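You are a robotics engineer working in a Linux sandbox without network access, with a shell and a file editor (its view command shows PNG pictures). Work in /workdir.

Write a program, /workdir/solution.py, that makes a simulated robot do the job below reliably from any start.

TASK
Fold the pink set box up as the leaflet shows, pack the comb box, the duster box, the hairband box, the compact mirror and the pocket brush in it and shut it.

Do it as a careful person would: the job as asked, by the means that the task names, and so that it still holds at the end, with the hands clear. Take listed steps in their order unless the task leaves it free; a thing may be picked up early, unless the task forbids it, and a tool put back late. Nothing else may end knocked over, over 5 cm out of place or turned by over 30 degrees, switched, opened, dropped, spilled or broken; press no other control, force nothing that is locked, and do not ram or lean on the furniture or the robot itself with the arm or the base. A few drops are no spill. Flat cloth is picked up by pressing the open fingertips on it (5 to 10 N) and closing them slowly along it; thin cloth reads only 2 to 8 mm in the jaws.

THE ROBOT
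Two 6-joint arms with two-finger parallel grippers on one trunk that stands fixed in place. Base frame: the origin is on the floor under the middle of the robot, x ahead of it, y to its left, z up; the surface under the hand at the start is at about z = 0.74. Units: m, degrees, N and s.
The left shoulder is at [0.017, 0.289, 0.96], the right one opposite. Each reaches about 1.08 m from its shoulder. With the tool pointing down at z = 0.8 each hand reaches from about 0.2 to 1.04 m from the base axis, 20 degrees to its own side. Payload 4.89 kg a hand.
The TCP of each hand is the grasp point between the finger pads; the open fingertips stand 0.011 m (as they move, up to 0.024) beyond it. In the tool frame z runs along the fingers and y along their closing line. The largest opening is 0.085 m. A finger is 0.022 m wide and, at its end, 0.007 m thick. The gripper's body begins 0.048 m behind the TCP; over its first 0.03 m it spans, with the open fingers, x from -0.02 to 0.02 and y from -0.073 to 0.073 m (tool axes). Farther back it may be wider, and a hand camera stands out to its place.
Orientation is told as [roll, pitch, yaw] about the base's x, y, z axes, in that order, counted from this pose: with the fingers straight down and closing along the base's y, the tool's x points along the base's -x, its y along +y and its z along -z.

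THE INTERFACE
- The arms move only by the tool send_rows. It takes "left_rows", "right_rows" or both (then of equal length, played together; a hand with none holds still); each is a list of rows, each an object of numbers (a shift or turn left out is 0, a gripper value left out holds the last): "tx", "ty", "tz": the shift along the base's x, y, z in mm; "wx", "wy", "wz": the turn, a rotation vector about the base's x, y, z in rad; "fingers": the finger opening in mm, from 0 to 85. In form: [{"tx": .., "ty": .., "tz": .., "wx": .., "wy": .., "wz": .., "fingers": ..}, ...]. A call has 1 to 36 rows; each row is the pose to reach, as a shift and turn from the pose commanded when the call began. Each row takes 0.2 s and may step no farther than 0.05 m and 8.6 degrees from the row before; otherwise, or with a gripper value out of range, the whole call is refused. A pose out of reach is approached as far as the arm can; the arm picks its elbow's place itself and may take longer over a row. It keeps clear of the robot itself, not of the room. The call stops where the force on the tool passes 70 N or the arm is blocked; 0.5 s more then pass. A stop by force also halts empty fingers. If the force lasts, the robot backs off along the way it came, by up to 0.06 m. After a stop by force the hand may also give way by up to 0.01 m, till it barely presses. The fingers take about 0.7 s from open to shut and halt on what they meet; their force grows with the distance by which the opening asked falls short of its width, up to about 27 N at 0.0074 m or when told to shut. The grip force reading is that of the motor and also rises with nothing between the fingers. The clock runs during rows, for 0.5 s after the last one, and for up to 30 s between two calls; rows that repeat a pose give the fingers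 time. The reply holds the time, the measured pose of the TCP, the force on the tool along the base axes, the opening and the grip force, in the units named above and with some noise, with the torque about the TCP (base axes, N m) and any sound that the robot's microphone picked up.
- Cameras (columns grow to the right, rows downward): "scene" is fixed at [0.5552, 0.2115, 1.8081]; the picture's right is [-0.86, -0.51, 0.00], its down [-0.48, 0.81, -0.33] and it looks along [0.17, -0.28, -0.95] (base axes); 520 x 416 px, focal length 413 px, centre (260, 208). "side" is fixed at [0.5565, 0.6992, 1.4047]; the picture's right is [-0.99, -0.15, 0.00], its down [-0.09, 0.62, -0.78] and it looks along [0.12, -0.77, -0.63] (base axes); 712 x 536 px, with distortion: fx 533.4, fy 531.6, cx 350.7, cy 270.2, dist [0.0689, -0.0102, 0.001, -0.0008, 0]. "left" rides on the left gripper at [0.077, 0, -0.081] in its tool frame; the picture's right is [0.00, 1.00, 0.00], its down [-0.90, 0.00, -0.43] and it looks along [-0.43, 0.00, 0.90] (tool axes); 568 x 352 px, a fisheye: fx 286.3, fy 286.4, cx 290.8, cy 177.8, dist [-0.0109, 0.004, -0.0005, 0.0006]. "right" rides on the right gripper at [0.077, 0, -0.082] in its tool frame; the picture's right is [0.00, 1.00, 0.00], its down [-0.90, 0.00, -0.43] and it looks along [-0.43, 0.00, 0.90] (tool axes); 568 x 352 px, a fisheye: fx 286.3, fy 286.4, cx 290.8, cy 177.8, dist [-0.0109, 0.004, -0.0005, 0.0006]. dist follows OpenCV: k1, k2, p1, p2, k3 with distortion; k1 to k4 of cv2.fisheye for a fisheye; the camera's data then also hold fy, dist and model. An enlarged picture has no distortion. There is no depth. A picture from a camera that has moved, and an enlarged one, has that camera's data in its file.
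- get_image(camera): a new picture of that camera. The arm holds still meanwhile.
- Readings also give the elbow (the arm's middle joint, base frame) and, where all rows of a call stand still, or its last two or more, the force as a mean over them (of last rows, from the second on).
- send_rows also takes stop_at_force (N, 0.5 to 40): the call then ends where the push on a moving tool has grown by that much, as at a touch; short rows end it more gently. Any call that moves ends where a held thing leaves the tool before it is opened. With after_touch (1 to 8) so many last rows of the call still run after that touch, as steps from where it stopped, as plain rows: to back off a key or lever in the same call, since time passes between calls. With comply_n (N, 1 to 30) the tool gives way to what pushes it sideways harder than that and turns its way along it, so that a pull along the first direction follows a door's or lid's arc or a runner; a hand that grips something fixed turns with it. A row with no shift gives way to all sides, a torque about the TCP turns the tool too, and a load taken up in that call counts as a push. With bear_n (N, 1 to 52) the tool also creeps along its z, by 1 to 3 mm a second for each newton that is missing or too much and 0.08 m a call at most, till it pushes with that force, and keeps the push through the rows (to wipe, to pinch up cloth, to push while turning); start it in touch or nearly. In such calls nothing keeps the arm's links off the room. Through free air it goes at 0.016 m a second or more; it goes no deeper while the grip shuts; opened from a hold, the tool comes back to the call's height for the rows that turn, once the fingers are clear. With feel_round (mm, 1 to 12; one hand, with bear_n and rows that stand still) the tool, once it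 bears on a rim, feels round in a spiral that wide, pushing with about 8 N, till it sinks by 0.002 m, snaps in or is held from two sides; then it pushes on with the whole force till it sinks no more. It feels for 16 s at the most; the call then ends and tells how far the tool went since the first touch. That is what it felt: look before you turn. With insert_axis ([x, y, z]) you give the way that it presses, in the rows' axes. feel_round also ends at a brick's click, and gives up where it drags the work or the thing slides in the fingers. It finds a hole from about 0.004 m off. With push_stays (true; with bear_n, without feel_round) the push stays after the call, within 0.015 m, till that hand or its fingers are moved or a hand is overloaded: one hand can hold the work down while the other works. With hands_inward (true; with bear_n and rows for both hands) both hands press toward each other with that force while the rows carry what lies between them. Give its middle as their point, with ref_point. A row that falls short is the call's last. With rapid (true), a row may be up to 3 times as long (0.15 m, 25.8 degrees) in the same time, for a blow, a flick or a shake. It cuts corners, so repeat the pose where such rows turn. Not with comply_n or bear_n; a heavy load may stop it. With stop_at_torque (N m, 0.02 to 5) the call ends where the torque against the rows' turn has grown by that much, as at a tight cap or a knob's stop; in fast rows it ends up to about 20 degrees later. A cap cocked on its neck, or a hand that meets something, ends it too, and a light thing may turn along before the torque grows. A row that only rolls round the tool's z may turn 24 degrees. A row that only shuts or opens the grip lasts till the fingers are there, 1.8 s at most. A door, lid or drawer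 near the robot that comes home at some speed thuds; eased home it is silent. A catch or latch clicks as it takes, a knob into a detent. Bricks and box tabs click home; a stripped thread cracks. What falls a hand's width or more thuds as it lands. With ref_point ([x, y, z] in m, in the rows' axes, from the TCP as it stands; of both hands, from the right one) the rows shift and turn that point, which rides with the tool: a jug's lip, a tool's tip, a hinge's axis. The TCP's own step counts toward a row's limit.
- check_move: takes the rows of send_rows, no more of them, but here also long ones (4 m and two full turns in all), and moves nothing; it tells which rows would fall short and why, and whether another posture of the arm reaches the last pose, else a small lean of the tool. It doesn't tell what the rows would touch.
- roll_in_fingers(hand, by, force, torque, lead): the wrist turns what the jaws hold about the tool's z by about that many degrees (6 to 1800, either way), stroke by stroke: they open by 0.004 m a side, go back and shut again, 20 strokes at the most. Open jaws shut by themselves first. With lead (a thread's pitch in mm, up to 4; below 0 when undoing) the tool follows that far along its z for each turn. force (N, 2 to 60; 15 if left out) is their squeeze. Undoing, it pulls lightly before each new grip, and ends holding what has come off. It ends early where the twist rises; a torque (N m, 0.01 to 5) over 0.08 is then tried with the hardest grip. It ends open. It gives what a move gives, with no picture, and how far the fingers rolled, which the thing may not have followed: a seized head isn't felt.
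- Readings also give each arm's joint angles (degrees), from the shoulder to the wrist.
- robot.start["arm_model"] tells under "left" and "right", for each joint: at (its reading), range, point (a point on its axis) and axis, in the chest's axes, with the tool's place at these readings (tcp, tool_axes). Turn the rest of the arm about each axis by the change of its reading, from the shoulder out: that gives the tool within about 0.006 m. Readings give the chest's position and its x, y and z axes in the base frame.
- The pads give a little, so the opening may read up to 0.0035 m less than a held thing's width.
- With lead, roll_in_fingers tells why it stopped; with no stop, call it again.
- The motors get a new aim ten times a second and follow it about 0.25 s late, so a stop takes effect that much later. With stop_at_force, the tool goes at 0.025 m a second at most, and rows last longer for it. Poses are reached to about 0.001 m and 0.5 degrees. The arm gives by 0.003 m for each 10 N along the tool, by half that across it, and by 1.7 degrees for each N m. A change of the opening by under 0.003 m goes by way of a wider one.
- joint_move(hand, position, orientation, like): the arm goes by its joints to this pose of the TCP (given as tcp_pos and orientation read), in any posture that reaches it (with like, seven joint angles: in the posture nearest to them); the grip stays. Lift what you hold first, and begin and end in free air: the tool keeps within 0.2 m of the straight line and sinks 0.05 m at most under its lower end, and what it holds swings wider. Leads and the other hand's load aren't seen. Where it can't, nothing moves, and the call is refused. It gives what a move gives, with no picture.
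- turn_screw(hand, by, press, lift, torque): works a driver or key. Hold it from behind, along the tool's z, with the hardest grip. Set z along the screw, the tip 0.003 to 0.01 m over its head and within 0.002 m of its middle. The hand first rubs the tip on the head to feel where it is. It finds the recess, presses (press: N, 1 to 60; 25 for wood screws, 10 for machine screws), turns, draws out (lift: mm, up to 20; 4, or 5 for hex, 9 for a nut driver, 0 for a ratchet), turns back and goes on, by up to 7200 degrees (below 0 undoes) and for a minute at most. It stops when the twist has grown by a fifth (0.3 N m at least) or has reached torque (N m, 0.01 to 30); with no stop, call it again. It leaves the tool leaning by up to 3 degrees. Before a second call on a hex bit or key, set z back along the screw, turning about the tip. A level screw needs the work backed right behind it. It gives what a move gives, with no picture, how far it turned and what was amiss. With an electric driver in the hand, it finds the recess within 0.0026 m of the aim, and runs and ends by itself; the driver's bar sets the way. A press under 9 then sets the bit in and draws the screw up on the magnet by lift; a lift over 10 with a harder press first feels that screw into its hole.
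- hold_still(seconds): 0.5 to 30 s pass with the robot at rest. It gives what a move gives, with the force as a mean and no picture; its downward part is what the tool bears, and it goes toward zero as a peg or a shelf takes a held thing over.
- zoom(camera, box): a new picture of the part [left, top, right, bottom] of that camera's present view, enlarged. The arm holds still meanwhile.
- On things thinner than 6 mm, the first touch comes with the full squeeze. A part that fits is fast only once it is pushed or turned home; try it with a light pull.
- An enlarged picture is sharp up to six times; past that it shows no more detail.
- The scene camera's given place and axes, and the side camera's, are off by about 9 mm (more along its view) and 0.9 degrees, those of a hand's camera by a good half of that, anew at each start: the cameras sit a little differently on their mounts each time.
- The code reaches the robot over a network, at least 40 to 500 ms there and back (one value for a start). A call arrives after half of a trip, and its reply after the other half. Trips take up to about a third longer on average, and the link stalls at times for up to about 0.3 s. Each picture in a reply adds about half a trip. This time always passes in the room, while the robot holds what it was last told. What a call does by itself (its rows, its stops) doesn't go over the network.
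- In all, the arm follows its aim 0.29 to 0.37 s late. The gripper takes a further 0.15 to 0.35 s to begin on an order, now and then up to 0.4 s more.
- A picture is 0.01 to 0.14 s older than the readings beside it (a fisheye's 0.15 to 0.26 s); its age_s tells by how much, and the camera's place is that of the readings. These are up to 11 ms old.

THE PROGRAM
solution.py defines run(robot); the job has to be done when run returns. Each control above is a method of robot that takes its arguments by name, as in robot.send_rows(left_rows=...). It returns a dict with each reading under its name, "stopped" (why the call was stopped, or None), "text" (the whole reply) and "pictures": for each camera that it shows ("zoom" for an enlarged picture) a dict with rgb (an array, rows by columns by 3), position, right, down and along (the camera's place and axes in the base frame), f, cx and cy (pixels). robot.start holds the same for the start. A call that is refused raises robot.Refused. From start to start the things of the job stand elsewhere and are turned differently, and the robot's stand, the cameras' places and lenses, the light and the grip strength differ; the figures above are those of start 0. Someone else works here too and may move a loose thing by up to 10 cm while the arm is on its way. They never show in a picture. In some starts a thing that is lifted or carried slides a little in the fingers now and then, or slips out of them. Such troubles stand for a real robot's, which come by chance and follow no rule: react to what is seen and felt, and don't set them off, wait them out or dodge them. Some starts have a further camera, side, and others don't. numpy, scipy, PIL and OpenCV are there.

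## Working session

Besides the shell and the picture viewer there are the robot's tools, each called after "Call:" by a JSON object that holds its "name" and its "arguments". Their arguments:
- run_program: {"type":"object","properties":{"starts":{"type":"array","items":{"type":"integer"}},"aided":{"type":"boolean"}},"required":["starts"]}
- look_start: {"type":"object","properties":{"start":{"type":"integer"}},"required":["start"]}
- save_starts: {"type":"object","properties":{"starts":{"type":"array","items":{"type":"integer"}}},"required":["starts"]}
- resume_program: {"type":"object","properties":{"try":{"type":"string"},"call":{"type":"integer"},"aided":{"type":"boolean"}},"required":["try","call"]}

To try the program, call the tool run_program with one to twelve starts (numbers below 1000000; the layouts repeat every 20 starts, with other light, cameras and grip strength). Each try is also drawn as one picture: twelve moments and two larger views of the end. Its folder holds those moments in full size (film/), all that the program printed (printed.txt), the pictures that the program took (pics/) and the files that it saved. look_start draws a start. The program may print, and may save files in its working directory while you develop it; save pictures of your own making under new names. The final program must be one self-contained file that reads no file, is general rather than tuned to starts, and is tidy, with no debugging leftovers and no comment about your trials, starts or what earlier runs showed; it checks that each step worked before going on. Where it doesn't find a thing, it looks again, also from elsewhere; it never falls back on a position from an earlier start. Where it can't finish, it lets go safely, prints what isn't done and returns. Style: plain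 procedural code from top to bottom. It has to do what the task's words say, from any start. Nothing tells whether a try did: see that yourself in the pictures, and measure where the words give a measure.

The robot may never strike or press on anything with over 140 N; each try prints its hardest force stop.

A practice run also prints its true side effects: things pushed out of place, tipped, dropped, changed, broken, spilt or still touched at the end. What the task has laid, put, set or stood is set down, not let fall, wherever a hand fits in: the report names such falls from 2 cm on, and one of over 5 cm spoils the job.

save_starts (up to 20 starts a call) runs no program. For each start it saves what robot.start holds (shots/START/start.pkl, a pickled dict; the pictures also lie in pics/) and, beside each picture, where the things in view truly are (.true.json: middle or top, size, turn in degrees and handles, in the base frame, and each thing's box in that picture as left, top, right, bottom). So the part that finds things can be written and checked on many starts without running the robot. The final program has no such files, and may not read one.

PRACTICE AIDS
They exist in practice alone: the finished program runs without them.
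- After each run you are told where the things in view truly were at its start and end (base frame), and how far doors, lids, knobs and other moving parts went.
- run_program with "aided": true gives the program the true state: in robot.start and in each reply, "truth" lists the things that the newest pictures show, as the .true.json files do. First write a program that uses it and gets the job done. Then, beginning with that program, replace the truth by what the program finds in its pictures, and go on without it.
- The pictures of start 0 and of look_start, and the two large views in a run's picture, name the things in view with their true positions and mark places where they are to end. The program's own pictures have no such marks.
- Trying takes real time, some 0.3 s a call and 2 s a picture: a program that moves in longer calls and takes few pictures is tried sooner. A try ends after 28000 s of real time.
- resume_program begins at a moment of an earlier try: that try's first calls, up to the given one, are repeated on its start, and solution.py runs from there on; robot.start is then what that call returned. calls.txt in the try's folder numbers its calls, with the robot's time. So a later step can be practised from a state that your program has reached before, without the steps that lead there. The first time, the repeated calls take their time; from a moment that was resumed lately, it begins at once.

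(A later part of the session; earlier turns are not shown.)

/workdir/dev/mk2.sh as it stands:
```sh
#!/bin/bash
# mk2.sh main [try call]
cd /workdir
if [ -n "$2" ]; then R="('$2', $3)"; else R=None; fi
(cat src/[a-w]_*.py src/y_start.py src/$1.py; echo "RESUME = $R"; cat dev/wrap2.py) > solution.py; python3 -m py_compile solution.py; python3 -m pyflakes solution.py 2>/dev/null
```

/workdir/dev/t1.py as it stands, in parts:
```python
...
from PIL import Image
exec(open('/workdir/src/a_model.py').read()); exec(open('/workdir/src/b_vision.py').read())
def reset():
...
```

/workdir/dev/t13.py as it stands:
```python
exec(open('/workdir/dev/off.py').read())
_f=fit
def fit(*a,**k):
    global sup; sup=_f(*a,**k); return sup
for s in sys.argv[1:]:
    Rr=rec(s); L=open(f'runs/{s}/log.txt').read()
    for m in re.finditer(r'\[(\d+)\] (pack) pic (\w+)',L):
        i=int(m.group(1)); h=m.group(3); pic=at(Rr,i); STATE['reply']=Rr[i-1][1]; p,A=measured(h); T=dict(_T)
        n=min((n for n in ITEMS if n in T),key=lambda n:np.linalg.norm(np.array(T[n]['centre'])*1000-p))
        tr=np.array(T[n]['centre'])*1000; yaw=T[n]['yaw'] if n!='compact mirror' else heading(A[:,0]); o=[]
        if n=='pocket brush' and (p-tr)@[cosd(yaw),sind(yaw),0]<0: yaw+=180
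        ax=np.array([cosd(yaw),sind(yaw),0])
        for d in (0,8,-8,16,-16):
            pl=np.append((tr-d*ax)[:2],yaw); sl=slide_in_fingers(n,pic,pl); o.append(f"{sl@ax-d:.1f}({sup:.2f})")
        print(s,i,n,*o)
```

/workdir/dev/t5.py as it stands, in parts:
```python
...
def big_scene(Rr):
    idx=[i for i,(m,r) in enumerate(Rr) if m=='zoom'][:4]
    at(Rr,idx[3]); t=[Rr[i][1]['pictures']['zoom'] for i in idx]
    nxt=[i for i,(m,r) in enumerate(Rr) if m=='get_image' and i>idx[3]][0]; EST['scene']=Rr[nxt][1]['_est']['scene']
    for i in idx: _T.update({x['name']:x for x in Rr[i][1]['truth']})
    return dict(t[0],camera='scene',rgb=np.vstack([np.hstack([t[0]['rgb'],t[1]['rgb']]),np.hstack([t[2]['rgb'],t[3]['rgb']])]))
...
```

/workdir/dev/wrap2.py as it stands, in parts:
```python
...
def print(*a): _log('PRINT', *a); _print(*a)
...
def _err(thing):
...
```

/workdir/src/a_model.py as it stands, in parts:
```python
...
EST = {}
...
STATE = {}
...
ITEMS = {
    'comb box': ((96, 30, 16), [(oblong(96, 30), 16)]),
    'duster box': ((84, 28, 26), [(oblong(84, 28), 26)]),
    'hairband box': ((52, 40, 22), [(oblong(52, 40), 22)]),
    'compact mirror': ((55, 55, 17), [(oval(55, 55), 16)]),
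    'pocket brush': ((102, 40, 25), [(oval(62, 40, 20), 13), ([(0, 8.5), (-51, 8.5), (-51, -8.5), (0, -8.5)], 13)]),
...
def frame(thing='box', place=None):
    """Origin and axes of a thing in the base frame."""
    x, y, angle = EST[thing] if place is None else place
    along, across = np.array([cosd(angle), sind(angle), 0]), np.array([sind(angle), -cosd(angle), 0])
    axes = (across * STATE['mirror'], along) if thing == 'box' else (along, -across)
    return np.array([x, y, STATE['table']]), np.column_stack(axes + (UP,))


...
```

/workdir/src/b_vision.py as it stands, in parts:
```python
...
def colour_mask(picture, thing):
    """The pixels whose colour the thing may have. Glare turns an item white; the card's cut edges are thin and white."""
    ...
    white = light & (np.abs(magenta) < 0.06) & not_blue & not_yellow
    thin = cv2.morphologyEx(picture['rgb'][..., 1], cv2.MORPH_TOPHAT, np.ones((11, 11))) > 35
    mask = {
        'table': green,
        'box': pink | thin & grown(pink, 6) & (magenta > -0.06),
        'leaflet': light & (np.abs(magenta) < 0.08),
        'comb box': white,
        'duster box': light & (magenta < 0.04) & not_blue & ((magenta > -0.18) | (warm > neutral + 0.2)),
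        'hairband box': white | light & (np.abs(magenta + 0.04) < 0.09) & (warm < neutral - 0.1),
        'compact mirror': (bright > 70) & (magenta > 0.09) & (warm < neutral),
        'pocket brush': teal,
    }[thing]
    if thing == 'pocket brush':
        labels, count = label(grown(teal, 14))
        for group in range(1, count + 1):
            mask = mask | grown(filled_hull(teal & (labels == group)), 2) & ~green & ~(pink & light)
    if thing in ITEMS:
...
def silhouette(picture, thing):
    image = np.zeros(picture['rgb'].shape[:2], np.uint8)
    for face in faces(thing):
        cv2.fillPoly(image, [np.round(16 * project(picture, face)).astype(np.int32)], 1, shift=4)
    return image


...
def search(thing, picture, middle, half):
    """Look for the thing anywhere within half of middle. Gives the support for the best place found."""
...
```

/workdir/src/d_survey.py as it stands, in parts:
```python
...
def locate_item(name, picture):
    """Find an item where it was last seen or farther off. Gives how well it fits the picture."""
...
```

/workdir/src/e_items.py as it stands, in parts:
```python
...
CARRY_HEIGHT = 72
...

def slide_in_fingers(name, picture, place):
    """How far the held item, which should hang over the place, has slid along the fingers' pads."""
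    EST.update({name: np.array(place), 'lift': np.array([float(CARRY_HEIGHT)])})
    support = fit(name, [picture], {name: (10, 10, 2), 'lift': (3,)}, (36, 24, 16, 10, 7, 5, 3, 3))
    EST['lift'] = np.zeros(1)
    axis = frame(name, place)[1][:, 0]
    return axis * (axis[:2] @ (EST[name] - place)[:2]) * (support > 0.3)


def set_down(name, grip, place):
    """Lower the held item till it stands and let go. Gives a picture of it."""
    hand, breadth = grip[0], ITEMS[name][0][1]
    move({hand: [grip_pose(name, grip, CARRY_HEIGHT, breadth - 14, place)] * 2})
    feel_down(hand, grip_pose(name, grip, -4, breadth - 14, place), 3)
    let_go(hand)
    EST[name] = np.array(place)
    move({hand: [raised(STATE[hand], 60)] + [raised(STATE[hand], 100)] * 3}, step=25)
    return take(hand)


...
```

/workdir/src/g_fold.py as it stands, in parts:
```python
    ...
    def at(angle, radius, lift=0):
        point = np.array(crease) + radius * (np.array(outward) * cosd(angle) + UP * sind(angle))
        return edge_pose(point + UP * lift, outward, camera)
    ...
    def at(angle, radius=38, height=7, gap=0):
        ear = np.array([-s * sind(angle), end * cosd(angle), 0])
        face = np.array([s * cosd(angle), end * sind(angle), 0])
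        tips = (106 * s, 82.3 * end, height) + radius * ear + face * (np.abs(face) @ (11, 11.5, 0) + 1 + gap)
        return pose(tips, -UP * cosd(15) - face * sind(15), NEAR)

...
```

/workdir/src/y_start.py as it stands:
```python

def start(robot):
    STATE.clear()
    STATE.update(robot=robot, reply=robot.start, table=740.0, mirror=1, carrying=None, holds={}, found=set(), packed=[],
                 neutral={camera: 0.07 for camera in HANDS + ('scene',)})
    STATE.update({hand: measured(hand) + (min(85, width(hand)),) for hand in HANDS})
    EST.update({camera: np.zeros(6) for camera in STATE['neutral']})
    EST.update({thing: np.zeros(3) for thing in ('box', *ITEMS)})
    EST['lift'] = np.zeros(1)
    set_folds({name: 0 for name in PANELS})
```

View /workdir/dev/a.png

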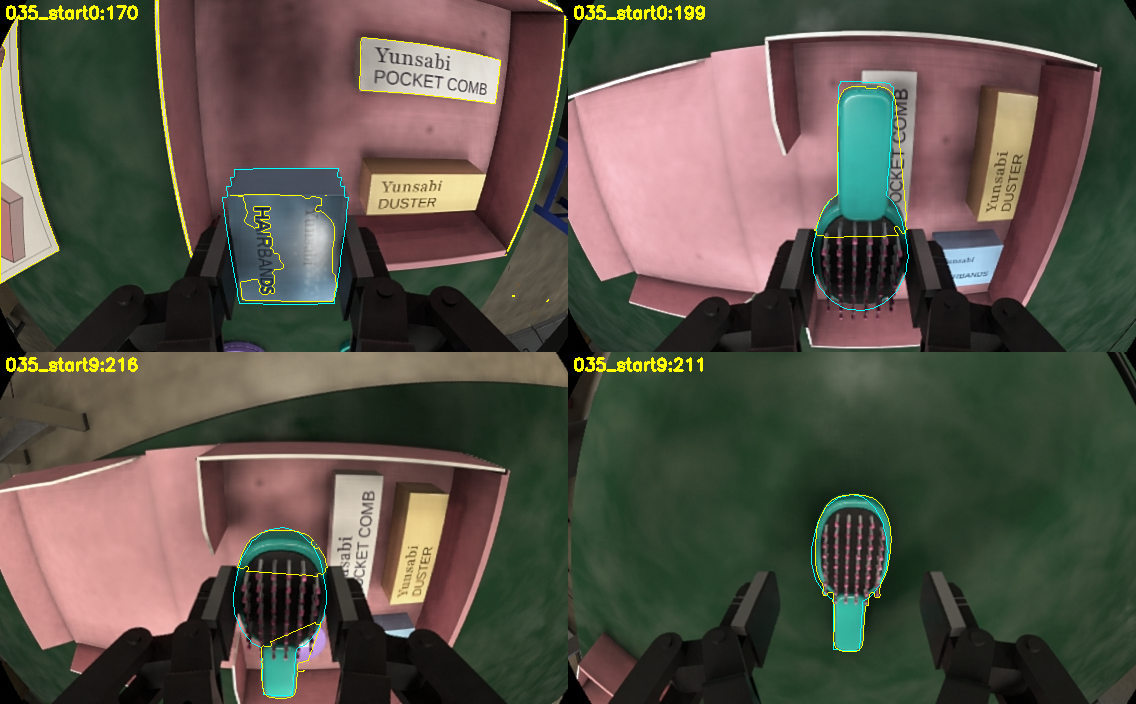

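```bash
cd /workdir; cat > dev/ed.py <<'E'
def sub(p,old,new):
    p='/workdir/'+p; s=open(p).read(); assert s.count(old)==1,(p,old,s.count(old)); open(p,'w').write(s.replace(old,new))
def cut(p,a,b,new):
    p='/workdir/'+p; s=open(p).read(); i=s.index(a); j=s.index(b,i) if b else len(s); open(p,'w').write(s[:i]+new+s[j:])
E
python3 - <<'E'
exec(open('/workdir/dev/ed.py').read())
sub('src/b_vision.py',"'hairband box': white | light & (np.abs(magenta + 0.04) < 0.09) & (warm < neutral - 0.1),",
"'hairband box': white | (np.abs(magenta + 0.03) < 0.1) & (bright > 45) & (warm < neutral - 0.35 + 0.25 * light),")
cut('src/e_items.py',"def slide_in_fingers","def set_down",'''def slide_in_fingers(name, picture, place):
    """How far the held item, which should hang over the place, has slid along the fingers' pads."""
    item = colour_mask(picture, name)
    votes = 1.0 * item - ((colour_mask(picture, 'box') | colour_mask(picture, 'table')) & ~item)
    EST['lift'] = np.array([float(CARRY_HEIGHT)])

    def agreement(slide):
        EST[name] = place + slide
        return votes[silhouette(picture, name) > 0].sum()

    slide = max(np.outer(np.arange(-24, 25), frame(name, place)[1][:, 0]), key=agreement)
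    EST.update({name: place + slide, 'lift': np.zeros(1)})
    return slide


''')
E
sed -i 's/({sup:.2f})//' dev/t13.py; python3 dev/t13.py 035_start{0,9}; cat dev/t6.py | head -30
```

```text
035_start0 142 comb box -1.0 -1.0 -1.0 -1.0 -1.0
035_start0 156 duster box 0.0 0.0 0.0 0.0 0.0
035_start0 170 hairband box 0.0 0.0 0.0 0.0 0.0
035_start0 185 compact mirror -1.0 -1.0 -1.0 -1.0 -1.0
035_start0 199 pocket brush -4.0 -4.0 -4.0 -4.0 -4.0
035_start9 159 comb box 0.0 0.0 -0.0 0.0 -0.0
035_start9 173 duster box 1.0 1.0 1.0 1.0 1.0
035_start9 187 hairband box 0.0 -0.0 0.0 -0.0 0.0
035_start9 202 compact mirror 1.0 1.0 1.0 1.0 1.0
035_start9 216 pocket brush 0.0 0.0 0.0 0.0 0.0
exec(open('/workdir/dev/t5.py').read().split("if __name__")[0])
acc={}
for s in (0,1,2,3,5,7,8,9,13,14,17,19):
    Rr=rec(f'034_start{s}'); pic=big_scene(Rr); n='pocket brush'
    out=f"{s} {search(n,pic,(700,0),720):.2f}{_err(n)[4:]}"
    g=[i for i,(m,r) in enumerate(Rr) if m=='get_image']
    for i in g[-2:]:
        pic=at(Rr,i); out+=f" {locate(n,pic):.2f}{_err(n)[4:]}"
    b,m,w=tints(pic); out+=f" tm={np.median(m[b<110]):.2f} |"
    E={k:v.copy() for k,v in EST.items()}; neutral=dict(STATE['neutral'])
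    for i in g[1:7]:
        pic=at(Rr,i); EST.update({k:v.copy() for k,v in E.items()})
        idx,nr,edge,tot=find_edges(pic,'box',3); P=np.vstack(faces('box'))[idx]; res=((edge-project(pic,P))*nr).sum(1)
        # px -> mm
        J=np.stack([(project(pic,P+d)-project(pic,P)) for d in np.eye(3)[:2]],2); k=np.linalg.norm(np.einsum('ni,nij->nj',nr,J),axis=1)
        for j,r in zip(idx,res/k): acc.setdefault(j,[]).append(r)
        sup=fit('box',[pic],{'box':(8,8,2)}); out+=f" {_err('box')[4:]}"
    print(out)
P=np.vstack(list(PANEL_BEADS.values())); names=sum([[n]*len(b) for n,b in PANEL_BEADS.items()],[]); j0=0
for n,b in PANEL_BEADS.items():
    c=np.array(PANELS[n][3],float); line=''
    for a,e in zip(c,np.roll(c,-1,0)):
        m=int(np.linalg.norm(e-a)/5)+1; v=sum([acc.get(j,[]) for j in range(j0,j0+m)],[]); j0+=m
        if len(v)>60: line+=f" ({(a[0]+e[0])/2:.0f},{(a[1]+e[1])/2:.0f}):{np.median(v):.1f}"
    if line: print(n,line)
```

```bash
cd /workdir; cat > dev/t15.py <<'E'
exec(open('/workdir/dev/t5.py').read().split("if __name__")[0])
for s in (0,1,2,3,5,7,8,9,13,14,17,19):
    Rr=rec(f'034_start{s}'); pic=big_scene(Rr); out=f"{s}"; STATE['found']=set()
    for n in ITEMS:
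        out+=f" {search(n,pic,(700,0),720):.2f}{_err(n)[4:]}"; STATE['found'].add(n)
    L=open(f'runs/034_start{s}/log.txt').read()
    for m in re.finditer(r'\[(\d+)\] run pic \w+ *\n(?:   > search.*\n)?   > hairband',L):
        pic=at(Rr,int(m.group(1))); out+=f" | {locate_item('hairband box',pic):.2f}{_err('hairband box')[4:]}"
    print(out)
E
python3 dev/t15.py; dev/mk2.sh z_run
```

```text
0 0.89(1.7,-1.7,-0.1) 0.83(0.7,-2.8,-0.5) 0.94(1.7,0.7,0.3) 0.96(0.1,1.6,0.0) 0.89(1.4,0.2,2.4) | 0.97(1.2,0.3,0.4) | 0.98(1.5,-0.0,0.3)
1 0.91(-1.1,-2.9,0.2) 0.91(-0.1,-1.4,-0.7) 0.86(2.5,-4.7,0.5) 0.97(-2.2,-0.1,-0.0) 0.90(-0.6,-2.5,-0.1) | 0.91(1.4,-2.9,-0.7) | 0.95(1.5,-1.7,-0.8)
2 0.89(0.0,-1.6,0.5) 0.93(1.4,-0.6,0.7) 0.96(-0.5,-0.5,0.6) 0.96(0.0,0.4,0.0) 0.90(2.3,1.5,1.2) | 0.95(-0.5,0.9,-0.0) | 0.98(-0.8,0.5,-0.0)
3 0.95(0.6,-0.3,0.2) 0.91(-0.9,-1.1,0.6) 0.95(1.4,-0.6,0.6) 0.96(0.7,-0.4,-0.0) 0.89(0.3,-1.0,-2.3) | 0.95(0.5,-1.3,-0.1) | 0.99(0.5,-0.1,0.2)
5 0.94(0.6,1.6,-0.6) 0.92(-1.6,-0.6,0.2) 0.92(-1.2,-0.3,0.0) 0.97(1.7,-1.0,-0.0) 0.92(2.0,-1.6,2.0) | 0.95(-0.7,-1.8,-1.0) | 0.98(-1.1,-0.9,-1.2)
7 0.82(-2.0,-4.5,-0.7) 0.78(-1.2,-1.8,-0.1) 0.81(-0.1,-4.3,-3.5) 0.95(2.3,0.3,-0.0) 0.82(-1.7,0.8,2.7) | 0.94(-0.7,0.2,-0.5) | 0.96(0.3,0.4,-0.6)
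8 0.95(-1.0,-1.6,-0.3) 0.91(-1.9,-0.2,0.3) 0.85(-1.3,-3.7,-0.5) 0.97(-1.4,0.2,0.0) 0.88(1.4,0.9,3.7) | 0.90(0.8,-0.7,-0.4) | 0.86(1.6,-0.6,-0.1)
9 0.91(-1.1,-0.4,-0.1) 0.88(0.8,-2.1,0.1) 0.96(-0.5,-0.3,0.4) 0.96(0.3,-0.0,-0.0) 0.91(0.8,-0.1,2.5) | 0.97(-0.7,0.0,-0.4) | 0.97(-1.1,1.0,0.2)
13 0.94(1.6,-1.9,0.1) 0.94(0.3,-1.6,0.1) 0.95(-0.3,-1.5,1.0) 0.97(-0.6,0.5,-0.0) 0.87(2.1,-0.1,3.3) | 0.97(0.4,-1.6,-0.5) | 0.97(0.4,-1.0,-1.0)
14 0.94(-1.2,0.6,0.9) 0.89(2.7,-1.1,-0.1) 0.92(1.2,1.0,4.0) 0.96(-0.1,-1.2,-0.0) 0.76(0.7,-0.2,3.9) | 0.95(0.1,1.6,0.6) | 0.98(0.0,0.5,-0.1)
17 0.89(-0.7,1.3,0.6) 0.95(1.1,0.0,0.7) 0.96(0.5,-0.3,3.2) 0.93(1.5,0.9,-0.0) 0.87(3.0,-0.9,2.5) | 0.95(-0.6,-0.5,0.0) | 0.97(-0.7,0.2,0.7)
19 0.91(-2.3,-0.6,-0.4) 0.96(-1.1,-0.5,0.3) 0.83(2.8,-3.3,0.4) 0.97(1.4,0.7,-0.0) 0.90(-0.7,0.9,0.7) | 0.94(-0.9,1.0,-0.3) | 0.94(0.2,1.3,0.4)
```

Call:
{"name": "run_program", "arguments": {"starts": [22,33,37,39,21,27,25,36], "aided": true}}

```text
start 22: the program ran to its end; ended at 501 s after 236 calls; force stops 0; side effects: none; picture: runs/036_start22/film.png
truly, at the start (base frame, m): pink set box middle [0.545, -0.058, 0.741], turned 171.0 degrees; comb box middle [0.464, -0.305, 0.75], turned 27.0 degrees; pink set box inside top [0.544, -0.059, 0.742], turned 171.0 degrees; duster box middle [0.616, -0.368, 0.755], turned 150.0 degrees; hairband box middle [0.711, -0.495, 0.751], turned 52.0 degrees; compact mirror middle [0.488, 0.253, 0.748], turned 101.0 degrees; pocket brush middle [0.747, 0.332, 0.752], turned 139.0 degrees; pink set box inner wall middle [0.571, 0.107, 0.741], turned to 0.0 degrees (shut 90.0, open 0.0); pink set box wall top middle [0.566, 0.08, 0.741], turned to 0.0 degrees (shut 90.0, open 0.0); pink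 set box front wall middle [0.562, 0.052, 0.741], turned to -0.0 degrees (shut 90.0, open 0.0); pink set box left front ear middle [0.692, 0.032, 0.741], turned to 0.0 degrees (shut 90.0, open 0.0); pink set box lid flap middle [0.494, -0.374, 0.741], turned to 0.0 degrees (shut 90.0, open 0.0); pink set box left lid wing middle [0.632, -0.296, 0.741], turned to -0.0 degrees (shut 90.0, open 0.0); pink set box right front ear middle [0.432, 0.073, 0.741], turned to -0.0 degrees (shut 90.0, open 0.0); pink set box lid middle [0.511, -0.273, 0.741], turned to -0.0 degrees (shut 90.0, open 0.0); pink set box left side middle [0.675, -0.078, 0.741], turned to 0.0 degrees (shut 90.0, open 0.0)
truly, at the end (base frame, m): pink set box middle [0.553, -0.057, 0.741], turned 172.0 degrees; comb box middle [0.517, -0.046, 0.75], turned -10.0 degrees; pink set box inside top [0.552, -0.058, 0.742], turned 172.0 degrees; duster box middle [0.518, -0.006, 0.755], turned 172.0 degrees; hairband box middle [0.609, -0.024, 0.753], turned 82.0 degrees; compact mirror middle [0.595, -0.099, 0.75], turned 25.0 degrees; pocket brush middle [0.506, -0.095, 0.754], turned 170.0 degrees; pink set box right back ear middle [0.463, -0.132, 0.766], turned to 79.6 degrees (shut 90.0, open 0.0); pink set box right side middle [0.448, -0.042, 0.767], turned to 91.5 degrees (shut 90.0, open 0.0); pink set box back wall middle [0.537, -0.166, 0.741], turned to 0.1 degrees (shut 90.0, open 0.0); pink set box right front ear middle [0.489, 0.036, 0.766], turned to 89.6 degrees (shut 90.0, open 0.0); pink set box wall top middle [0.564, 0.025, 0.793], turned to 85.5 degrees (shut 90.0, open 0.0); pink set box inner wall middle [0.564, 0.022, 0.768], turned to 93.6 degrees (shut 90.0, open 0.0); pink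 set box left back ear middle [0.619, -0.148, 0.767], turned to 91.6 degrees (shut 90.0, open 0.0); pink set box front wall middle [0.564, 0.027, 0.767], turned to 89.5 degrees (shut 90.0, open 0.0); pink set box left side middle [0.658, -0.071, 0.767], turned to 89.0 degrees (shut 90.0, open 0.0)
truly, parts that move: pink set box inner wall turns from 90 (shut) to 0 (open) degrees: 0 at the start, 0 to 128 on the way, 93.6 at the end; pink set box wall top turns from 90 (shut) to 0 (open) degrees: 0 at the start, 0 to 88.1 on the way, 85.5 at the end; pink set box front wall turns from 90 (shut) to 0 (open) degrees: -0 at the start, -0 to 90.6 on the way, 89.5 at the end; pink set box left front ear turns from 90 (shut) to 0 (open) degrees: 0 at the start, -27.7 to 158.4 on the way, 89.6 at the end; pink set box lid flap turns from 90 (shut) to 0 (open) degrees: 0 at the start, 0 to 100.9 on the way, 57.2 at the end; pink set box left lid wing turns from 90 (shut) to 0 (open) degrees: -0 at the start, -0 to 160.5 on the way, 92.3 at the end; pink set box right front ear turns from 90 (shut) to 0 (open) degrees: -0 at the start, -38.7 to 155 on the way, 89.6 at the end; pink set box lid turns from 90 (shut) to 0 (open) degrees: -0 at the start, -0.4 to 0.4 on the way, -0 at the end
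pack: the pocket brush does not lie in the box
pack: the fingers meet something above the pocket brush
pack: the pocket brush is not where it was
CRASH

start 33: the program ran to its end; ended at 575 s after 246 calls; force stops 1, the hardest at 70 N; side effects: none; picture: runs/036_start33/film.png
truly, at the start (base frame, m): pink set box middle [0.645, 0.051, 0.741], turned 155.0 degrees; comb box middle [0.604, -0.418, 0.748], turned -58.0 degrees; pink set box inside top [0.645, 0.05, 0.742], turned 155.0 degrees; duster box middle [0.776, -0.229, 0.753], turned 15.0 degrees; hairband box middle [0.781, -0.34, 0.751], turned -4.0 degrees; compact mirror middle [0.55, 0.295, 0.748], turned -37.0 degrees; pocket brush middle [0.932, 0.34, 0.752], turned -95.0 degrees; pink set box left lid wing middle [0.662, -0.202, 0.741], turned to 0.0 degrees (shut 90.0, open 0.0); pink set box lid flap middle [0.508, -0.239, 0.741], turned to 0.0 degrees (shut 90.0, open 0.0); pink set box inner wall middle [0.717, 0.202, 0.741], turned to -0.0 degrees (shut 90.0, open 0.0); pink set box wall top middle [0.705, 0.176, 0.741], turned to -0.0 degrees (shut 90.0, open 0.0); pink set box lid middle [0.552, -0.146, 0.741], turned to 0.0 degrees (shut 90.0, open 0.0); pink set box left back ear middle [0.717, -0.105, 0.741], turned to 0.0 degrees (shut 90.0, open 0.0); pink set box front wall middle [0.693, 0.151, 0.741], turned to -0.0 degrees (shut 90.0, open 0.0); pink set box right front ear middle [0.574, 0.208, 0.741], turned to -0.0 degrees (shut 90.0, open 0.0); pink set box back wall middle [0.598, -0.049, 0.741], turned to -0.0 degrees (shut 90.0, open 0.0)
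truly, at the end (base frame, m): pink set box middle [0.639, 0.054, 0.741], turned 166.0 degrees; comb box middle [0.602, 0.068, 0.75], turned -13.0 degrees; pink set box inside top [0.639, 0.053, 0.742], turned 166.0 degrees; duster box middle [0.613, 0.108, 0.755], turned -14.0 degrees; hairband box middle [0.698, 0.076, 0.753], turned 76.0 degrees; compact mirror middle [0.676, 0.008, 0.75], turned -126.0 degrees; pocket brush middle [0.589, 0.021, 0.754], turned -15.0 degrees
truly, parts that move: pink set box left lid wing turns from 90 (shut) to 0 (open) degrees: 0 at the start, 0 to 160.3 on the way, 92 at the end; pink set box lid flap turns from 90 (shut) to 0 (open) degrees: 0 at the start, 0 to 105.6 on the way, 85.6 at the end; pink set box inner wall turns from 90 (shut) to 0 (open) degrees: -0 at the start, -0 to 138.8 on the way, 94 at the end; pink set box wall top turns from 90 (shut) to 0 (open) degrees: -0 at the start, -0.1 to 88.1 on the way, 85.1 at the end; pink set box lid turns from 90 (shut) to 0 (open) degrees: 0 at the start, -0.3 to 94.3 on the way, 94.3 at the end; pink set box left back ear turns from 90 (shut) to 0 (open) degrees: 0 at the start, -27.7 to 159.7 on the way, 89.8 at the end; pink set box front wall turns from 90 (shut) to 0 (open) degrees: -0 at the start, -0 to 90.6 on the way, 89.5 at the end; pink set box right front ear turns from 90 (shut) to 0 (open) degrees: -0 at the start, -30.8 to 157.5 on the way, 89.6 at the end
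fold_wall: stopped in row 6 (left hand): the force on the tool passed its limit at 70 N (the readings are from after the stop); the commanded pose is now the measured one

start 37: the program ran to its end; ended at 285 s after 123 calls; force stops 0; side effects: travel box is still touched; picture: runs/036_start37/film.png
truly, at the start (base frame, m): pink set box middle [0.723, -0.2, 0.741], turned 14.0 degrees; comb box middle [0.958, -0.404, 0.748], turned -40.0 degrees; pink set box inside top [0.722, -0.199, 0.742], turned 14.0 degrees; duster box middle [0.66, -0.535, 0.753], turned 176.0 degrees; hairband box middle [0.564, -0.482, 0.751], turned 113.0 degrees; compact mirror middle [0.62, 0.216, 0.748], turned 164.0 degrees; pocket brush middle [0.734, 0.234, 0.752], turned 166.0 degrees; pink set box lid flap middle [0.646, 0.111, 0.741], turned to 0.0 degrees (shut 90.0, open 0.0); pink set box left lid wing middle [0.55, -0.015, 0.741], turned to 0.0 degrees (shut 90.0, open 0.0); pink set box lid middle [0.671, 0.011, 0.741], turned to 0.0 degrees (shut 90.0, open 0.0); pink set box left back ear middle [0.568, -0.125, 0.741], turned to 0.0 degrees (shut 90.0, open 0.0); pink set box left front ear middle [0.621, -0.34, 0.741], turned to -0.0 degrees (shut 90.0, open 0.0); pink set box back wall middle [0.696, -0.093, 0.741], turned to -0.0 degrees (shut 90.0, open 0.0); pink set box right lid wing middle [0.79, 0.044, 0.741], turned to 0.0 degrees (shut 90.0, open 0.0); pink set box left side middle [0.594, -0.232, 0.741], turned to 0.0 degrees (shut 90.0, open 0.0); pink set box right back ear middle [0.824, -0.062, 0.741], turned to 0.0 degrees (shut 90.0, open 0.0)
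truly, at the end (base frame, m): pink set box middle [0.663, -0.142, 0.741], turned 13.0 degrees; comb box middle [0.876, -0.443, 0.748], turned -40.0 degrees; pink set box inside top [0.663, -0.141, 0.742], turned 13.0 degrees; duster box middle [0.66, -0.535, 0.753], turned 176.0 degrees; hairband box middle [0.564, -0.482, 0.751], turned 113.0 degrees; compact mirror middle [0.589, 0.304, 0.748], turned 165.0 degrees; pocket brush middle [0.755, 0.293, 0.753], turned 166.0 degrees; pink set box back wall middle [0.638, -0.034, 0.741], turned to 0.3 degrees (shut 90.0, open 0.0); pink set box front wall middle [0.688, -0.249, 0.746], turned to 12.0 degrees (shut 90.0, open 0.0); pink set box right front ear middle [0.757, -0.205, 0.768], turned to 88.1 degrees (shut 90.0, open 0.0); pink set box left front ear middle [0.601, -0.242, 0.772], turned to 87.3 degrees (shut 90.0, open 0.0); pink set box wall top middle [0.694, -0.276, 0.752], turned to -0.9 degrees (shut 90.0, open 0.0); pink set box right back ear middle [0.748, -0.01, 0.766], turned to -11.4 degrees (shut 90.0, open 0.0); pink set box inner wall middle [0.699, -0.295, 0.771], turned to 35.3 degrees (shut 90.0, open 0.0); pink set box left back ear middle [0.524, -0.061, 0.765], turned to -11.7 degrees (shut 90.0, open 0.0); pink set box right side middle [0.767, -0.118, 0.767], turned to 88.4 degrees (shut 90.0, open 0.0)
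truly, parts that move: pink set box lid flap turns from 90 (shut) to 0 (open) degrees: 0 at the start, 0 to 0 on the way, 0 at the end; pink set box left lid wing turns from 90 (shut) to 0 (open) degrees: 0 at the start, 0 to 0 on the way, 0 at the end; pink set box lid turns from 90 (shut) to 0 (open) degrees: 0 at the start, -0.2 to 0 on the way, -0.2 at the end; pink set box left back ear turns from 90 (shut) to 0 (open) degrees: 0 at the start, -27.7 to 0.1 on the way, -11.7 at the end; pink set box left front ear turns from 90 (shut) to 0 (open) degrees: -0 at the start, -27.7 to 154.5 on the way, 87.3 at the end; pink set box back wall turns from 90 (shut) to 0 (open) degrees: -0 at the start, -0 to 0.3 on the way, 0.3 at the end; pink set box right lid wing turns from 90 (shut) to 0 (open) degrees: 0 at the start, 0 to 0 on the way, 0 at the end; pink set box left side turns from 90 (shut) to 0 (open) degrees: 0 at the start, 0 to 149.4 on the way, 77.7 at the end
CRASH

start 39: the program ran to its end; ended at 319 s after 140 calls; force stops 1, the hardest at 70 N; side effects: travel box lid is still touched; picture: runs/036_start39/film.png
truly, at the start (base frame, m): pink set box middle [0.637, -0.007, 0.741], turned 161.0 degrees; comb box middle [0.483, -0.323, 0.75], turned 76.0 degrees; pink set box inside top [0.637, -0.008, 0.742], turned 161.0 degrees; duster box middle [0.861, -0.296, 0.753], turned -124.0 degrees; hairband box middle [0.686, -0.383, 0.751], turned 170.0 degrees; compact mirror middle [0.614, 0.354, 0.748], turned -129.0 degrees; pocket brush middle [0.834, 0.357, 0.752], turned 129.0 degrees; pink set box left lid wing middle [0.682, -0.256, 0.741], turned to 0.0 degrees (shut 90.0, open 0.0); pink set box lid flap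 middle [0.534, -0.311, 0.741], turned to -0.0 degrees (shut 90.0, open 0.0); pink set box lid middle [0.567, -0.213, 0.741], turned to -0.0 degrees (shut 90.0, open 0.0); pink set box left back ear middle [0.726, -0.154, 0.741], turned to 0.0 degrees (shut 90.0, open 0.0); pink set box inner wall middle [0.691, 0.151, 0.741], turned to -0.0 degrees (shut 90.0, open 0.0); pink set box right front ear middle [0.549, 0.141, 0.741], turned to -0.0 degrees (shut 90.0, open 0.0); pink set box wall top middle [0.682, 0.125, 0.741], turned to -0.0 degrees (shut 90.0, open 0.0); pink set box front wall middle [0.673, 0.098, 0.741], turned to -0.0 degrees (shut 90.0, open 0.0); pink set box back wall middle [0.602, -0.112, 0.741], turned to -0.0 degrees (shut 90.0, open 0.0)
truly, at the end (base frame, m): pink set box middle [0.609, -0.005, 0.741], turned 172.0 degrees; comb box middle [0.484, -0.454, 0.748], turned 76.0 degrees; pink set box inside top [0.609, -0.006, 0.742], turned 172.0 degrees; duster box middle [0.861, -0.296, 0.753], turned -124.0 degrees; hairband box middle [0.725, -0.433, 0.751], turned 170.0 degrees; compact mirror middle [0.614, 0.354, 0.748], turned -129.0 degrees; pocket brush middle [0.834, 0.357, 0.752], turned 129.0 degrees; pink set box back wall middle [0.593, -0.114, 0.741], turned to -0.1 degrees (shut 90.0, open 0.0); pink set box right lid wing middle [0.455, -0.206, 0.741], turned to 0.2 degrees (shut 90.0, open 0.0); pink set box lid middle [0.577, -0.22, 0.741], turned to 0.1 degrees (shut 90.0, open 0.0); pink set box left back ear middle [0.675, -0.096, 0.767], turned to 92.1 degrees (shut 90.0, open 0.0); pink set box right back ear middle [0.519, -0.075, 0.767], turned to 89.2 degrees (shut 90.0, open 0.0); pink set box left lid wing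 middle [0.678, -0.238, 0.762], turned to 92.1 degrees (shut 90.0, open 0.0); pink set box lid flap middle [0.562, -0.322, 0.741], turned to 0.1 degrees (shut 90.0, open 0.0); pink set box left side middle [0.714, -0.02, 0.767], turned to 90.3 degrees (shut 90.0, open 0.0); pink set box right side middle [0.504, 0.011, 0.767], turned to 89.1 degrees (shut 90.0, open 0.0)
truly, parts that move: pink set box left lid wing turns from 90 (shut) to 0 (open) degrees: 0 at the start, 0 to 160.5 on the way, 92.1 at the end; pink set box lid flap turns from 90 (shut) to 0 (open) degrees: -0 at the start, -0 to 0.1 on the way, 0.1 at the end; pink set box lid turns from 90 (shut) to 0 (open) degrees: -0 at the start, -0.2 to 0.1 on the way, 0.1 at the end; pink set box left back ear turns from 90 (shut) to 0 (open) degrees: 0 at the start, -29.9 to 160.8 on the way, 92.1 at the end; pink set box inner wall turns from 90 (shut) to 0 (open) degrees: -0 at the start, -0 to 138.9 on the way, 94.1 at the end; pink set box right front ear turns from 90 (shut) to 0 (open) degrees: -0 at the start, -37.2 to 157.7 on the way, 89.6 at the end; pink set box wall top turns from 90 (shut) to 0 (open) degrees: -0 at the start, -0 to 88.2 on the way, 85.1 at the end; pink set box front wall turns from 90 (shut) to 0 (open) degrees: -0 at the start, -0 to 90.6 on the way, 89.5 at the end
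CRASH

start 21: the program ran to its end; ended at 230 s after 97 calls; force stops 0; side effects: travel box is still touched; travel box inner is still touched; picture: runs/036_start21/film.png
truly, at the start (base frame, m): pink set box middle [0.612, -0.014, 0.741], turned 177.0 degrees; comb box middle [0.514, -0.47, 0.748], turned -163.0 degrees; pink set box inside top [0.612, -0.016, 0.742], turned 177.0 degrees; duster box middle [0.833, -0.181, 0.753], turned 12.0 degrees; hairband box middle [0.549, -0.372, 0.752], turned 141.0 degrees; compact mirror middle [0.539, 0.407, 0.748], turned 50.0 degrees; pocket brush middle [0.712, 0.349, 0.752], turned -75.0 degrees; pink set box lid flap middle [0.594, -0.335, 0.741], turned to -0.0 degrees (shut 90.0, open 0.0); pink set box left lid wing middle [0.722, -0.242, 0.741], turned to 0.0 degrees (shut 90.0, open 0.0); pink set box lid middle [0.599, -0.232, 0.741], turned to -0.0 degrees (shut 90.0, open 0.0); pink set box inner wall middle [0.621, 0.152, 0.741], turned to -0.0 degrees (shut 90.0, open 0.0); pink set box wall top middle [0.62, 0.125, 0.741], turned to -0.0 degrees (shut 90.0, open 0.0); pink set box left back ear middle [0.737, -0.132, 0.741], turned to 0.0 degrees (shut 90.0, open 0.0); pink set box front wall middle [0.618, 0.096, 0.741], turned to -0.0 degrees (shut 90.0, open 0.0); pink set box right front ear middle [0.486, 0.104, 0.741], turned to -0.0 degrees (shut 90.0, open 0.0); pink set box right lid wing middle [0.476, -0.228, 0.741], turned to 0.0 degrees (shut 90.0, open 0.0)
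truly, at the end (base frame, m): pink set box middle [0.56, -0.014, 0.741], turned 178.0 degrees; comb box middle [0.514, -0.47, 0.748], turned -163.0 degrees; pink set box inside top [0.56, -0.015, 0.742], turned 178.0 degrees; duster box middle [0.833, -0.181, 0.753], turned 12.0 degrees; hairband box middle [0.639, -0.472, 0.751], turned 140.0 degrees; compact mirror middle [0.539, 0.407, 0.748], turned 50.0 degrees; pocket brush middle [0.712, 0.349, 0.752], turned -75.0 degrees; pink set box inner wall middle [0.563, 0.056, 0.79], turned to 88.3 degrees (shut 90.0, open 0.0); pink set box back wall middle [0.555, -0.125, 0.741], turned to 0.4 degrees (shut 90.0, open 0.0); pink set box wall top middle [0.564, 0.082, 0.794], turned to 30.1 degrees (shut 90.0, open 0.0); pink set box front wall middle [0.564, 0.076, 0.766], turned to 76.7 degrees (shut 90.0, open 0.0); pink set box left front ear middle [0.64, 0.065, 0.767], turned to 89.0 degrees (shut 90.0, open 0.0); pink set box right front ear middle [0.487, 0.072, 0.767], turned to 89.0 degrees (shut 90.0, open 0.0); pink set box left back ear middle [0.666, -0.128, 0.767], turned to -10.6 degrees (shut 90.0, open 0.0); pink set box right back ear middle [0.444, -0.119, 0.767], turned to -9.8 degrees (shut 90.0, open 0.0); pink set box left side middle [0.666, -0.019, 0.767], turned to 89.8 degrees (shut 90.0, open 0.0)
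truly, parts that move: pink set box lid flap turns from 90 (shut) to 0 (open) degrees: -0 at the start, -0 to -0 on the way, -0 at the end; pink set box left lid wing turns from 90 (shut) to 0 (open) degrees: 0 at the start, 0 to 0 on the way, 0 at the end; pink set box lid turns from 90 (shut) to 0 (open) degrees: -0 at the start, -0.2 to -0 on the way, -0.2 at the end; pink set box inner wall turns from 90 (shut) to 0 (open) degrees: -0 at the start, -0 to 135.9 on the way, 88.3 at the end; pink set box wall top turns from 90 (shut) to 0 (open) degrees: -0 at the start, -0 to 73.3 on the way, 30.1 at the end; pink set box left back ear turns from 90 (shut) to 0 (open) degrees: 0 at the start, -27 to 0.4 on the way, -10.6 at the end; pink set box front wall turns from 90 (shut) to 0 (open) degrees: -0 at the start, -0 to 90.6 on the way, 76.7 at the end; pink set box right front ear turns from 90 (shut) to 0 (open) degrees: -0 at the start, -25.2 to 155.1 on the way, 89 at the end
CRASH

start 27: the program ran to its end; ended at 334 s after 134 calls; force stops 1, the hardest at 70 N; side effects: travel box lid is still touched; travel box right dust is still touched; picture: runs/036_start27/film.png
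truly, at the start (base frame, m): pink set box middle [0.619, -0.036, 0.741], turned -159.0 degrees; comb box middle [0.695, -0.559, 0.748], turned -33.0 degrees; pink set box inside top [0.62, -0.038, 0.742], turned -159.0 degrees; duster box middle [0.482, -0.358, 0.753], turned 95.0 degrees; hairband box middle [0.6, -0.359, 0.752], turned 107.0 degrees; compact mirror middle [0.573, 0.395, 0.748], turned -120.0 degrees; pocket brush middle [0.735, 0.258, 0.752], turned -124.0 degrees; pink set box inner wall middle [0.559, 0.119, 0.741], turned to -0.0 degrees (shut 90.0, open 0.0); pink set box wall top middle [0.569, 0.093, 0.741], turned to -0.0 degrees (shut 90.0, open 0.0); pink set box front wall middle [0.579, 0.067, 0.741], turned to -0.0 degrees (shut 90.0, open 0.0); pink set box right front ear middle [0.456, 0.02, 0.741], turned to -0.0 degrees (shut 90.0, open 0.0); pink set box left front ear middle [0.702, 0.115, 0.741], turned to -0.0 degrees (shut 90.0, open 0.0); pink set box right lid wing middle [0.585, -0.287, 0.741], turned to -0.0 degrees (shut 90.0, open 0.0); pink set box right side middle [0.496, -0.084, 0.741], turned to 0.0 degrees (shut 90.0, open 0.0); pink set box lid middle [0.698, -0.239, 0.741], turned to -0.0 degrees (shut 90.0, open 0.0); pink set box left side middle [0.742, 0.012, 0.741], turned to -0.0 degrees (shut 90.0, open 0.0)
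truly, at the end (base frame, m): pink set box middle [0.61, -0.037, 0.741], turned -165.0 degrees; comb box middle [0.695, -0.559, 0.748], turned -33.0 degrees; pink set box inside top [0.61, -0.038, 0.742], turned -165.0 degrees; duster box middle [0.471, -0.449, 0.753], turned 95.0 degrees; hairband box middle [0.59, -0.498, 0.751], turned 107.0 degrees; compact mirror middle [0.573, 0.395, 0.748], turned -120.0 degrees; pocket brush middle [0.735, 0.258, 0.752], turned -124.0 degrees; pink set box back wall middle [0.639, -0.144, 0.741], turned to -0.1 degrees (shut 90.0, open 0.0); pink set box right lid wing middle [0.549, -0.283, 0.741], turned to 0.1 degrees (shut 90.0, open 0.0); pink set box lid middle [0.667, -0.247, 0.741], turned to 0.1 degrees (shut 90.0, open 0.0); pink set box left back ear middle [0.707, -0.096, 0.767], turned to 89.5 degrees (shut 90.0, open 0.0); pink set box right back ear middle [0.555, -0.137, 0.767], turned to 89.9 degrees (shut 90.0, open 0.0); pink set box left lid wing middle [0.766, -0.224, 0.762], turned to 94.0 degrees (shut 90.0, open 0.0); pink set box lid flap middle [0.694, -0.347, 0.741], turned to 0.1 degrees (shut 90.0, open 0.0); pink set box left side middle [0.712, -0.009, 0.767], turned to 90.3 degrees (shut 90.0, open 0.0); pink set box right side middle [0.507, -0.065, 0.767], turned to 89.1 degrees (shut 90.0, open 0.0)
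truly, parts that move: pink set box inner wall turns from 90 (shut) to 0 (open) degrees: -0 at the start, -0 to 138.8 on the way, 94.5 at the end; pink set box wall top turns from 90 (shut) to 0 (open) degrees: -0 at the start, -0 to 88.2 on the way, 84.7 at the end; pink set box front wall turns from 90 (shut) to 0 (open) degrees: -0 at the start, -0 to 90.6 on the way, 89.5 at the end; pink set box right front ear turns from 90 (shut) to 0 (open) degrees: -0 at the start, -35.9 to 157.3 on the way, 89.6 at the end; pink set box left front ear turns from 90 (shut) to 0 (open) degrees: -0 at the start, -27.6 to 155.8 on the way, 89.6 at the end; pink set box right lid wing turns from 90 (shut) to 0 (open) degrees: -0 at the start, -0 to 0.2 on the way, 0.1 at the end; pink set box right side turns from 90 (shut) to 0 (open) degrees: 0 at the start, 0 to 151.8 on the way, 89.1 at the end; pink set box lid turns from 90 (shut) to 0 (open) degrees: -0 at the start, -0.2 to 0.1 on the way, 0.1 at the end
CRASH

start 25: the program ran to its end; ended at 612 s after 237 calls; force stops 0; side effects: none; picture: runs/036_start25/film.png
truly, at the start (base frame, m): pink set box middle [0.707, -0.225, 0.741], turned 23.0 degrees; comb box middle [0.566, -0.499, 0.748], turned 85.0 degrees; pink set box inside top [0.707, -0.224, 0.742], turned 23.0 degrees; duster box middle [0.877, -0.53, 0.753], turned -7.0 degrees; hairband box middle [0.766, -0.58, 0.751], turned -56.0 degrees; compact mirror middle [0.747, 0.208, 0.748], turned 167.0 degrees; pocket brush middle [0.628, 0.245, 0.752], turned 135.0 degrees; pink set box lid flap middle [0.58, 0.069, 0.741], turned to 0.0 degrees (shut 90.0, open 0.0); pink set box left front ear middle [0.63, -0.38, 0.741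], turned to -0.0 degrees (shut 90.0, open 0.0); pink set box lid middle [0.621, -0.025, 0.741], turned to 0.0 degrees (shut 90.0, open 0.0); pink set box right lid wing middle [0.733, 0.027, 0.741], turned to 0.0 degrees (shut 90.0, open 0.0); pink set box left side middle [0.586, -0.277, 0.741], turned to 0.0 degrees (shut 90.0, open 0.0); pink set box back wall middle [0.663, -0.123, 0.741], turned to -0.0 degrees (shut 90.0, open 0.0); pink set box left lid wing middle [0.507, -0.07, 0.741], turned to 0.0 degrees (shut 90.0, open 0.0); pink set box right back ear middle [0.785, -0.072, 0.741], turned to 0.0 degrees (shut 90.0, open 0.0); pink set box wall top middle [0.762, -0.353, 0.741], turned to -0.0 degrees (shut 90.0, open 0.0)
truly, at the end (base frame, m): pink set box middle [0.648, -0.165, 0.741], turned 14.0 degrees; comb box middle [0.612, -0.181, 0.75], turned -164.0 degrees; pink set box inside top [0.648, -0.164, 0.742], turned 14.0 degrees; duster box middle [0.62, -0.22, 0.755], turned 14.0 degrees; hairband box middle [0.706, -0.191, 0.753], turned 104.0 degrees; compact mirror middle [0.686, -0.118, 0.75], turned 109.0 degrees; pocket brush middle [0.596, -0.134, 0.754], turned -167.0 degrees
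truly, parts that move: pink set box lid flap turns from 90 (shut) to 0 (open) degrees: 0 at the start, 0 to 110.2 on the way, 85.6 at the end; pink set box left front ear turns from 90 (shut) to 0 (open) degrees: -0 at the start, -27.7 to 156.5 on the way, 89.6 at the end; pink set box lid turns from 90 (shut) to 0 (open) degrees: 0 at the start, -1 to 94.3 on the way, 94.3 at the end; pink set box right lid wing turns from 90 (shut) to 0 (open) degrees: 0 at the start, 0 to 161.9 on the way, 93.6 at the end; pink set box left side turns from 90 (shut) to 0 (open) degrees: 0 at the start, 0 to 149.8 on the way, 89.6 at the end; pink set box back wall turns from 90 (shut) to 0 (open) degrees: -0 at the start, -0.1 to 90.5 on the way, 87.8 at the end; pink set box left lid wing turns from 90 (shut) to 0 (open) degrees: 0 at the start, -0.2 to 159.8 on the way, 92.8 at the end; pink set box right back ear turns from 90 (shut) to 0 (open) degrees: 0 at the start, -27.9 to 158.9 on the way, 89.7 at the end

start 36: the program ran to its end; ended at 621 s after 239 calls; force stops 0; side effects: none; picture: runs/036_start36/film.png
truly, at the start (base frame, m): pink set box middle [0.634, -0.065, 0.741], turned -175.0 degrees; comb box middle [0.731, -0.533, 0.748], turned 85.0 degrees; pink set box inside top [0.634, -0.066, 0.742], turned -175.0 degrees; duster box middle [0.648, -0.425, 0.754], turned 139.0 degrees; hairband box middle [0.574, -0.57, 0.751], turned 66.0 degrees; compact mirror middle [0.495, 0.179, 0.748], turned 168.0 degrees; pocket brush middle [0.697, 0.249, 0.752], turned -88.0 degrees; pink set box front wall middle [0.625, 0.046, 0.741], turned to -0.0 degrees (shut 90.0, open 0.0); pink set box wall top middle [0.623, 0.074, 0.741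], turned to -0.0 degrees (shut 90.0, open 0.0); pink set box inner wall middle [0.621, 0.102, 0.741], turned to -0.0 degrees (shut 90.0, open 0.0); pink set box left front ear middle [0.757, 0.057, 0.741], turned to -0.0 degrees (shut 90.0, open 0.0); pink set box right front ear middle [0.494, 0.036, 0.741], turned to -0.0 degrees (shut 90.0, open 0.0); pink set box left side middle [0.766, -0.054, 0.741], turned to 0.0 degrees (shut 90.0, open 0.0); pink set box right lid wing middle [0.53, -0.295, 0.741], turned to 0.0 degrees (shut 90.0, open 0.0); pink set box right side middle [0.503, -0.075, 0.741], turned to 0.0 degrees (shut 90.0, open 0.0); pink set box lid flap middle [0.66, -0.384, 0.741], turned to -0.0 degrees (shut 90.0, open 0.0)
truly, at the end (base frame, m): pink set box middle [0.602, -0.061, 0.741], turned -175.0 degrees; comb box middle [0.563, -0.061, 0.75], turned 7.0 degrees; pink set box inside top [0.602, -0.062, 0.742], turned -175.0 degrees; duster box middle [0.558, -0.018, 0.755], turned -175.0 degrees; hairband box middle [0.648, -0.019, 0.753], turned 95.0 degrees; compact mirror middle [0.655, -0.09, 0.75], turned 111.0 degrees; pocket brush middle [0.568, -0.108, 0.754], turned 7.0 degrees
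truly, parts that move: pink set box front wall turns from 90 (shut) to 0 (open) degrees: -0 at the start, -0 to 90.7 on the way, 89.5 at the end; pink set box wall top turns from 90 (shut) to 0 (open) degrees: -0 at the start, -0 to 88.2 on the way, 84.3 at the end; pink set box inner wall turns from 90 (shut) to 0 (open) degrees: -0 at the start, -0 to 139 on the way, 94.9 at the end; pink set box left front ear turns from 90 (shut) to 0 (open) degrees: -0 at the start, -27.7 to 155.4 on the way, 89.6 at the end; pink set box right front ear turns from 90 (shut) to 0 (open) degrees: -0 at the start, -37.7 to 155.2 on the way, 89.6 at the end; pink set box left side turns from 90 (shut) to 0 (open) degrees: 0 at the start, 0 to 150.1 on the way, 89.8 at the end; pink set box right lid wing turns from 90 (shut) to 0 (open) degrees: 0 at the start, 0 to 159.6 on the way, 92.4 at the end; pink set box right side turns from 90 (shut) to 0 (open) degrees: 0 at the start, 0 to 152.2 on the way, 89.5 at the end
```

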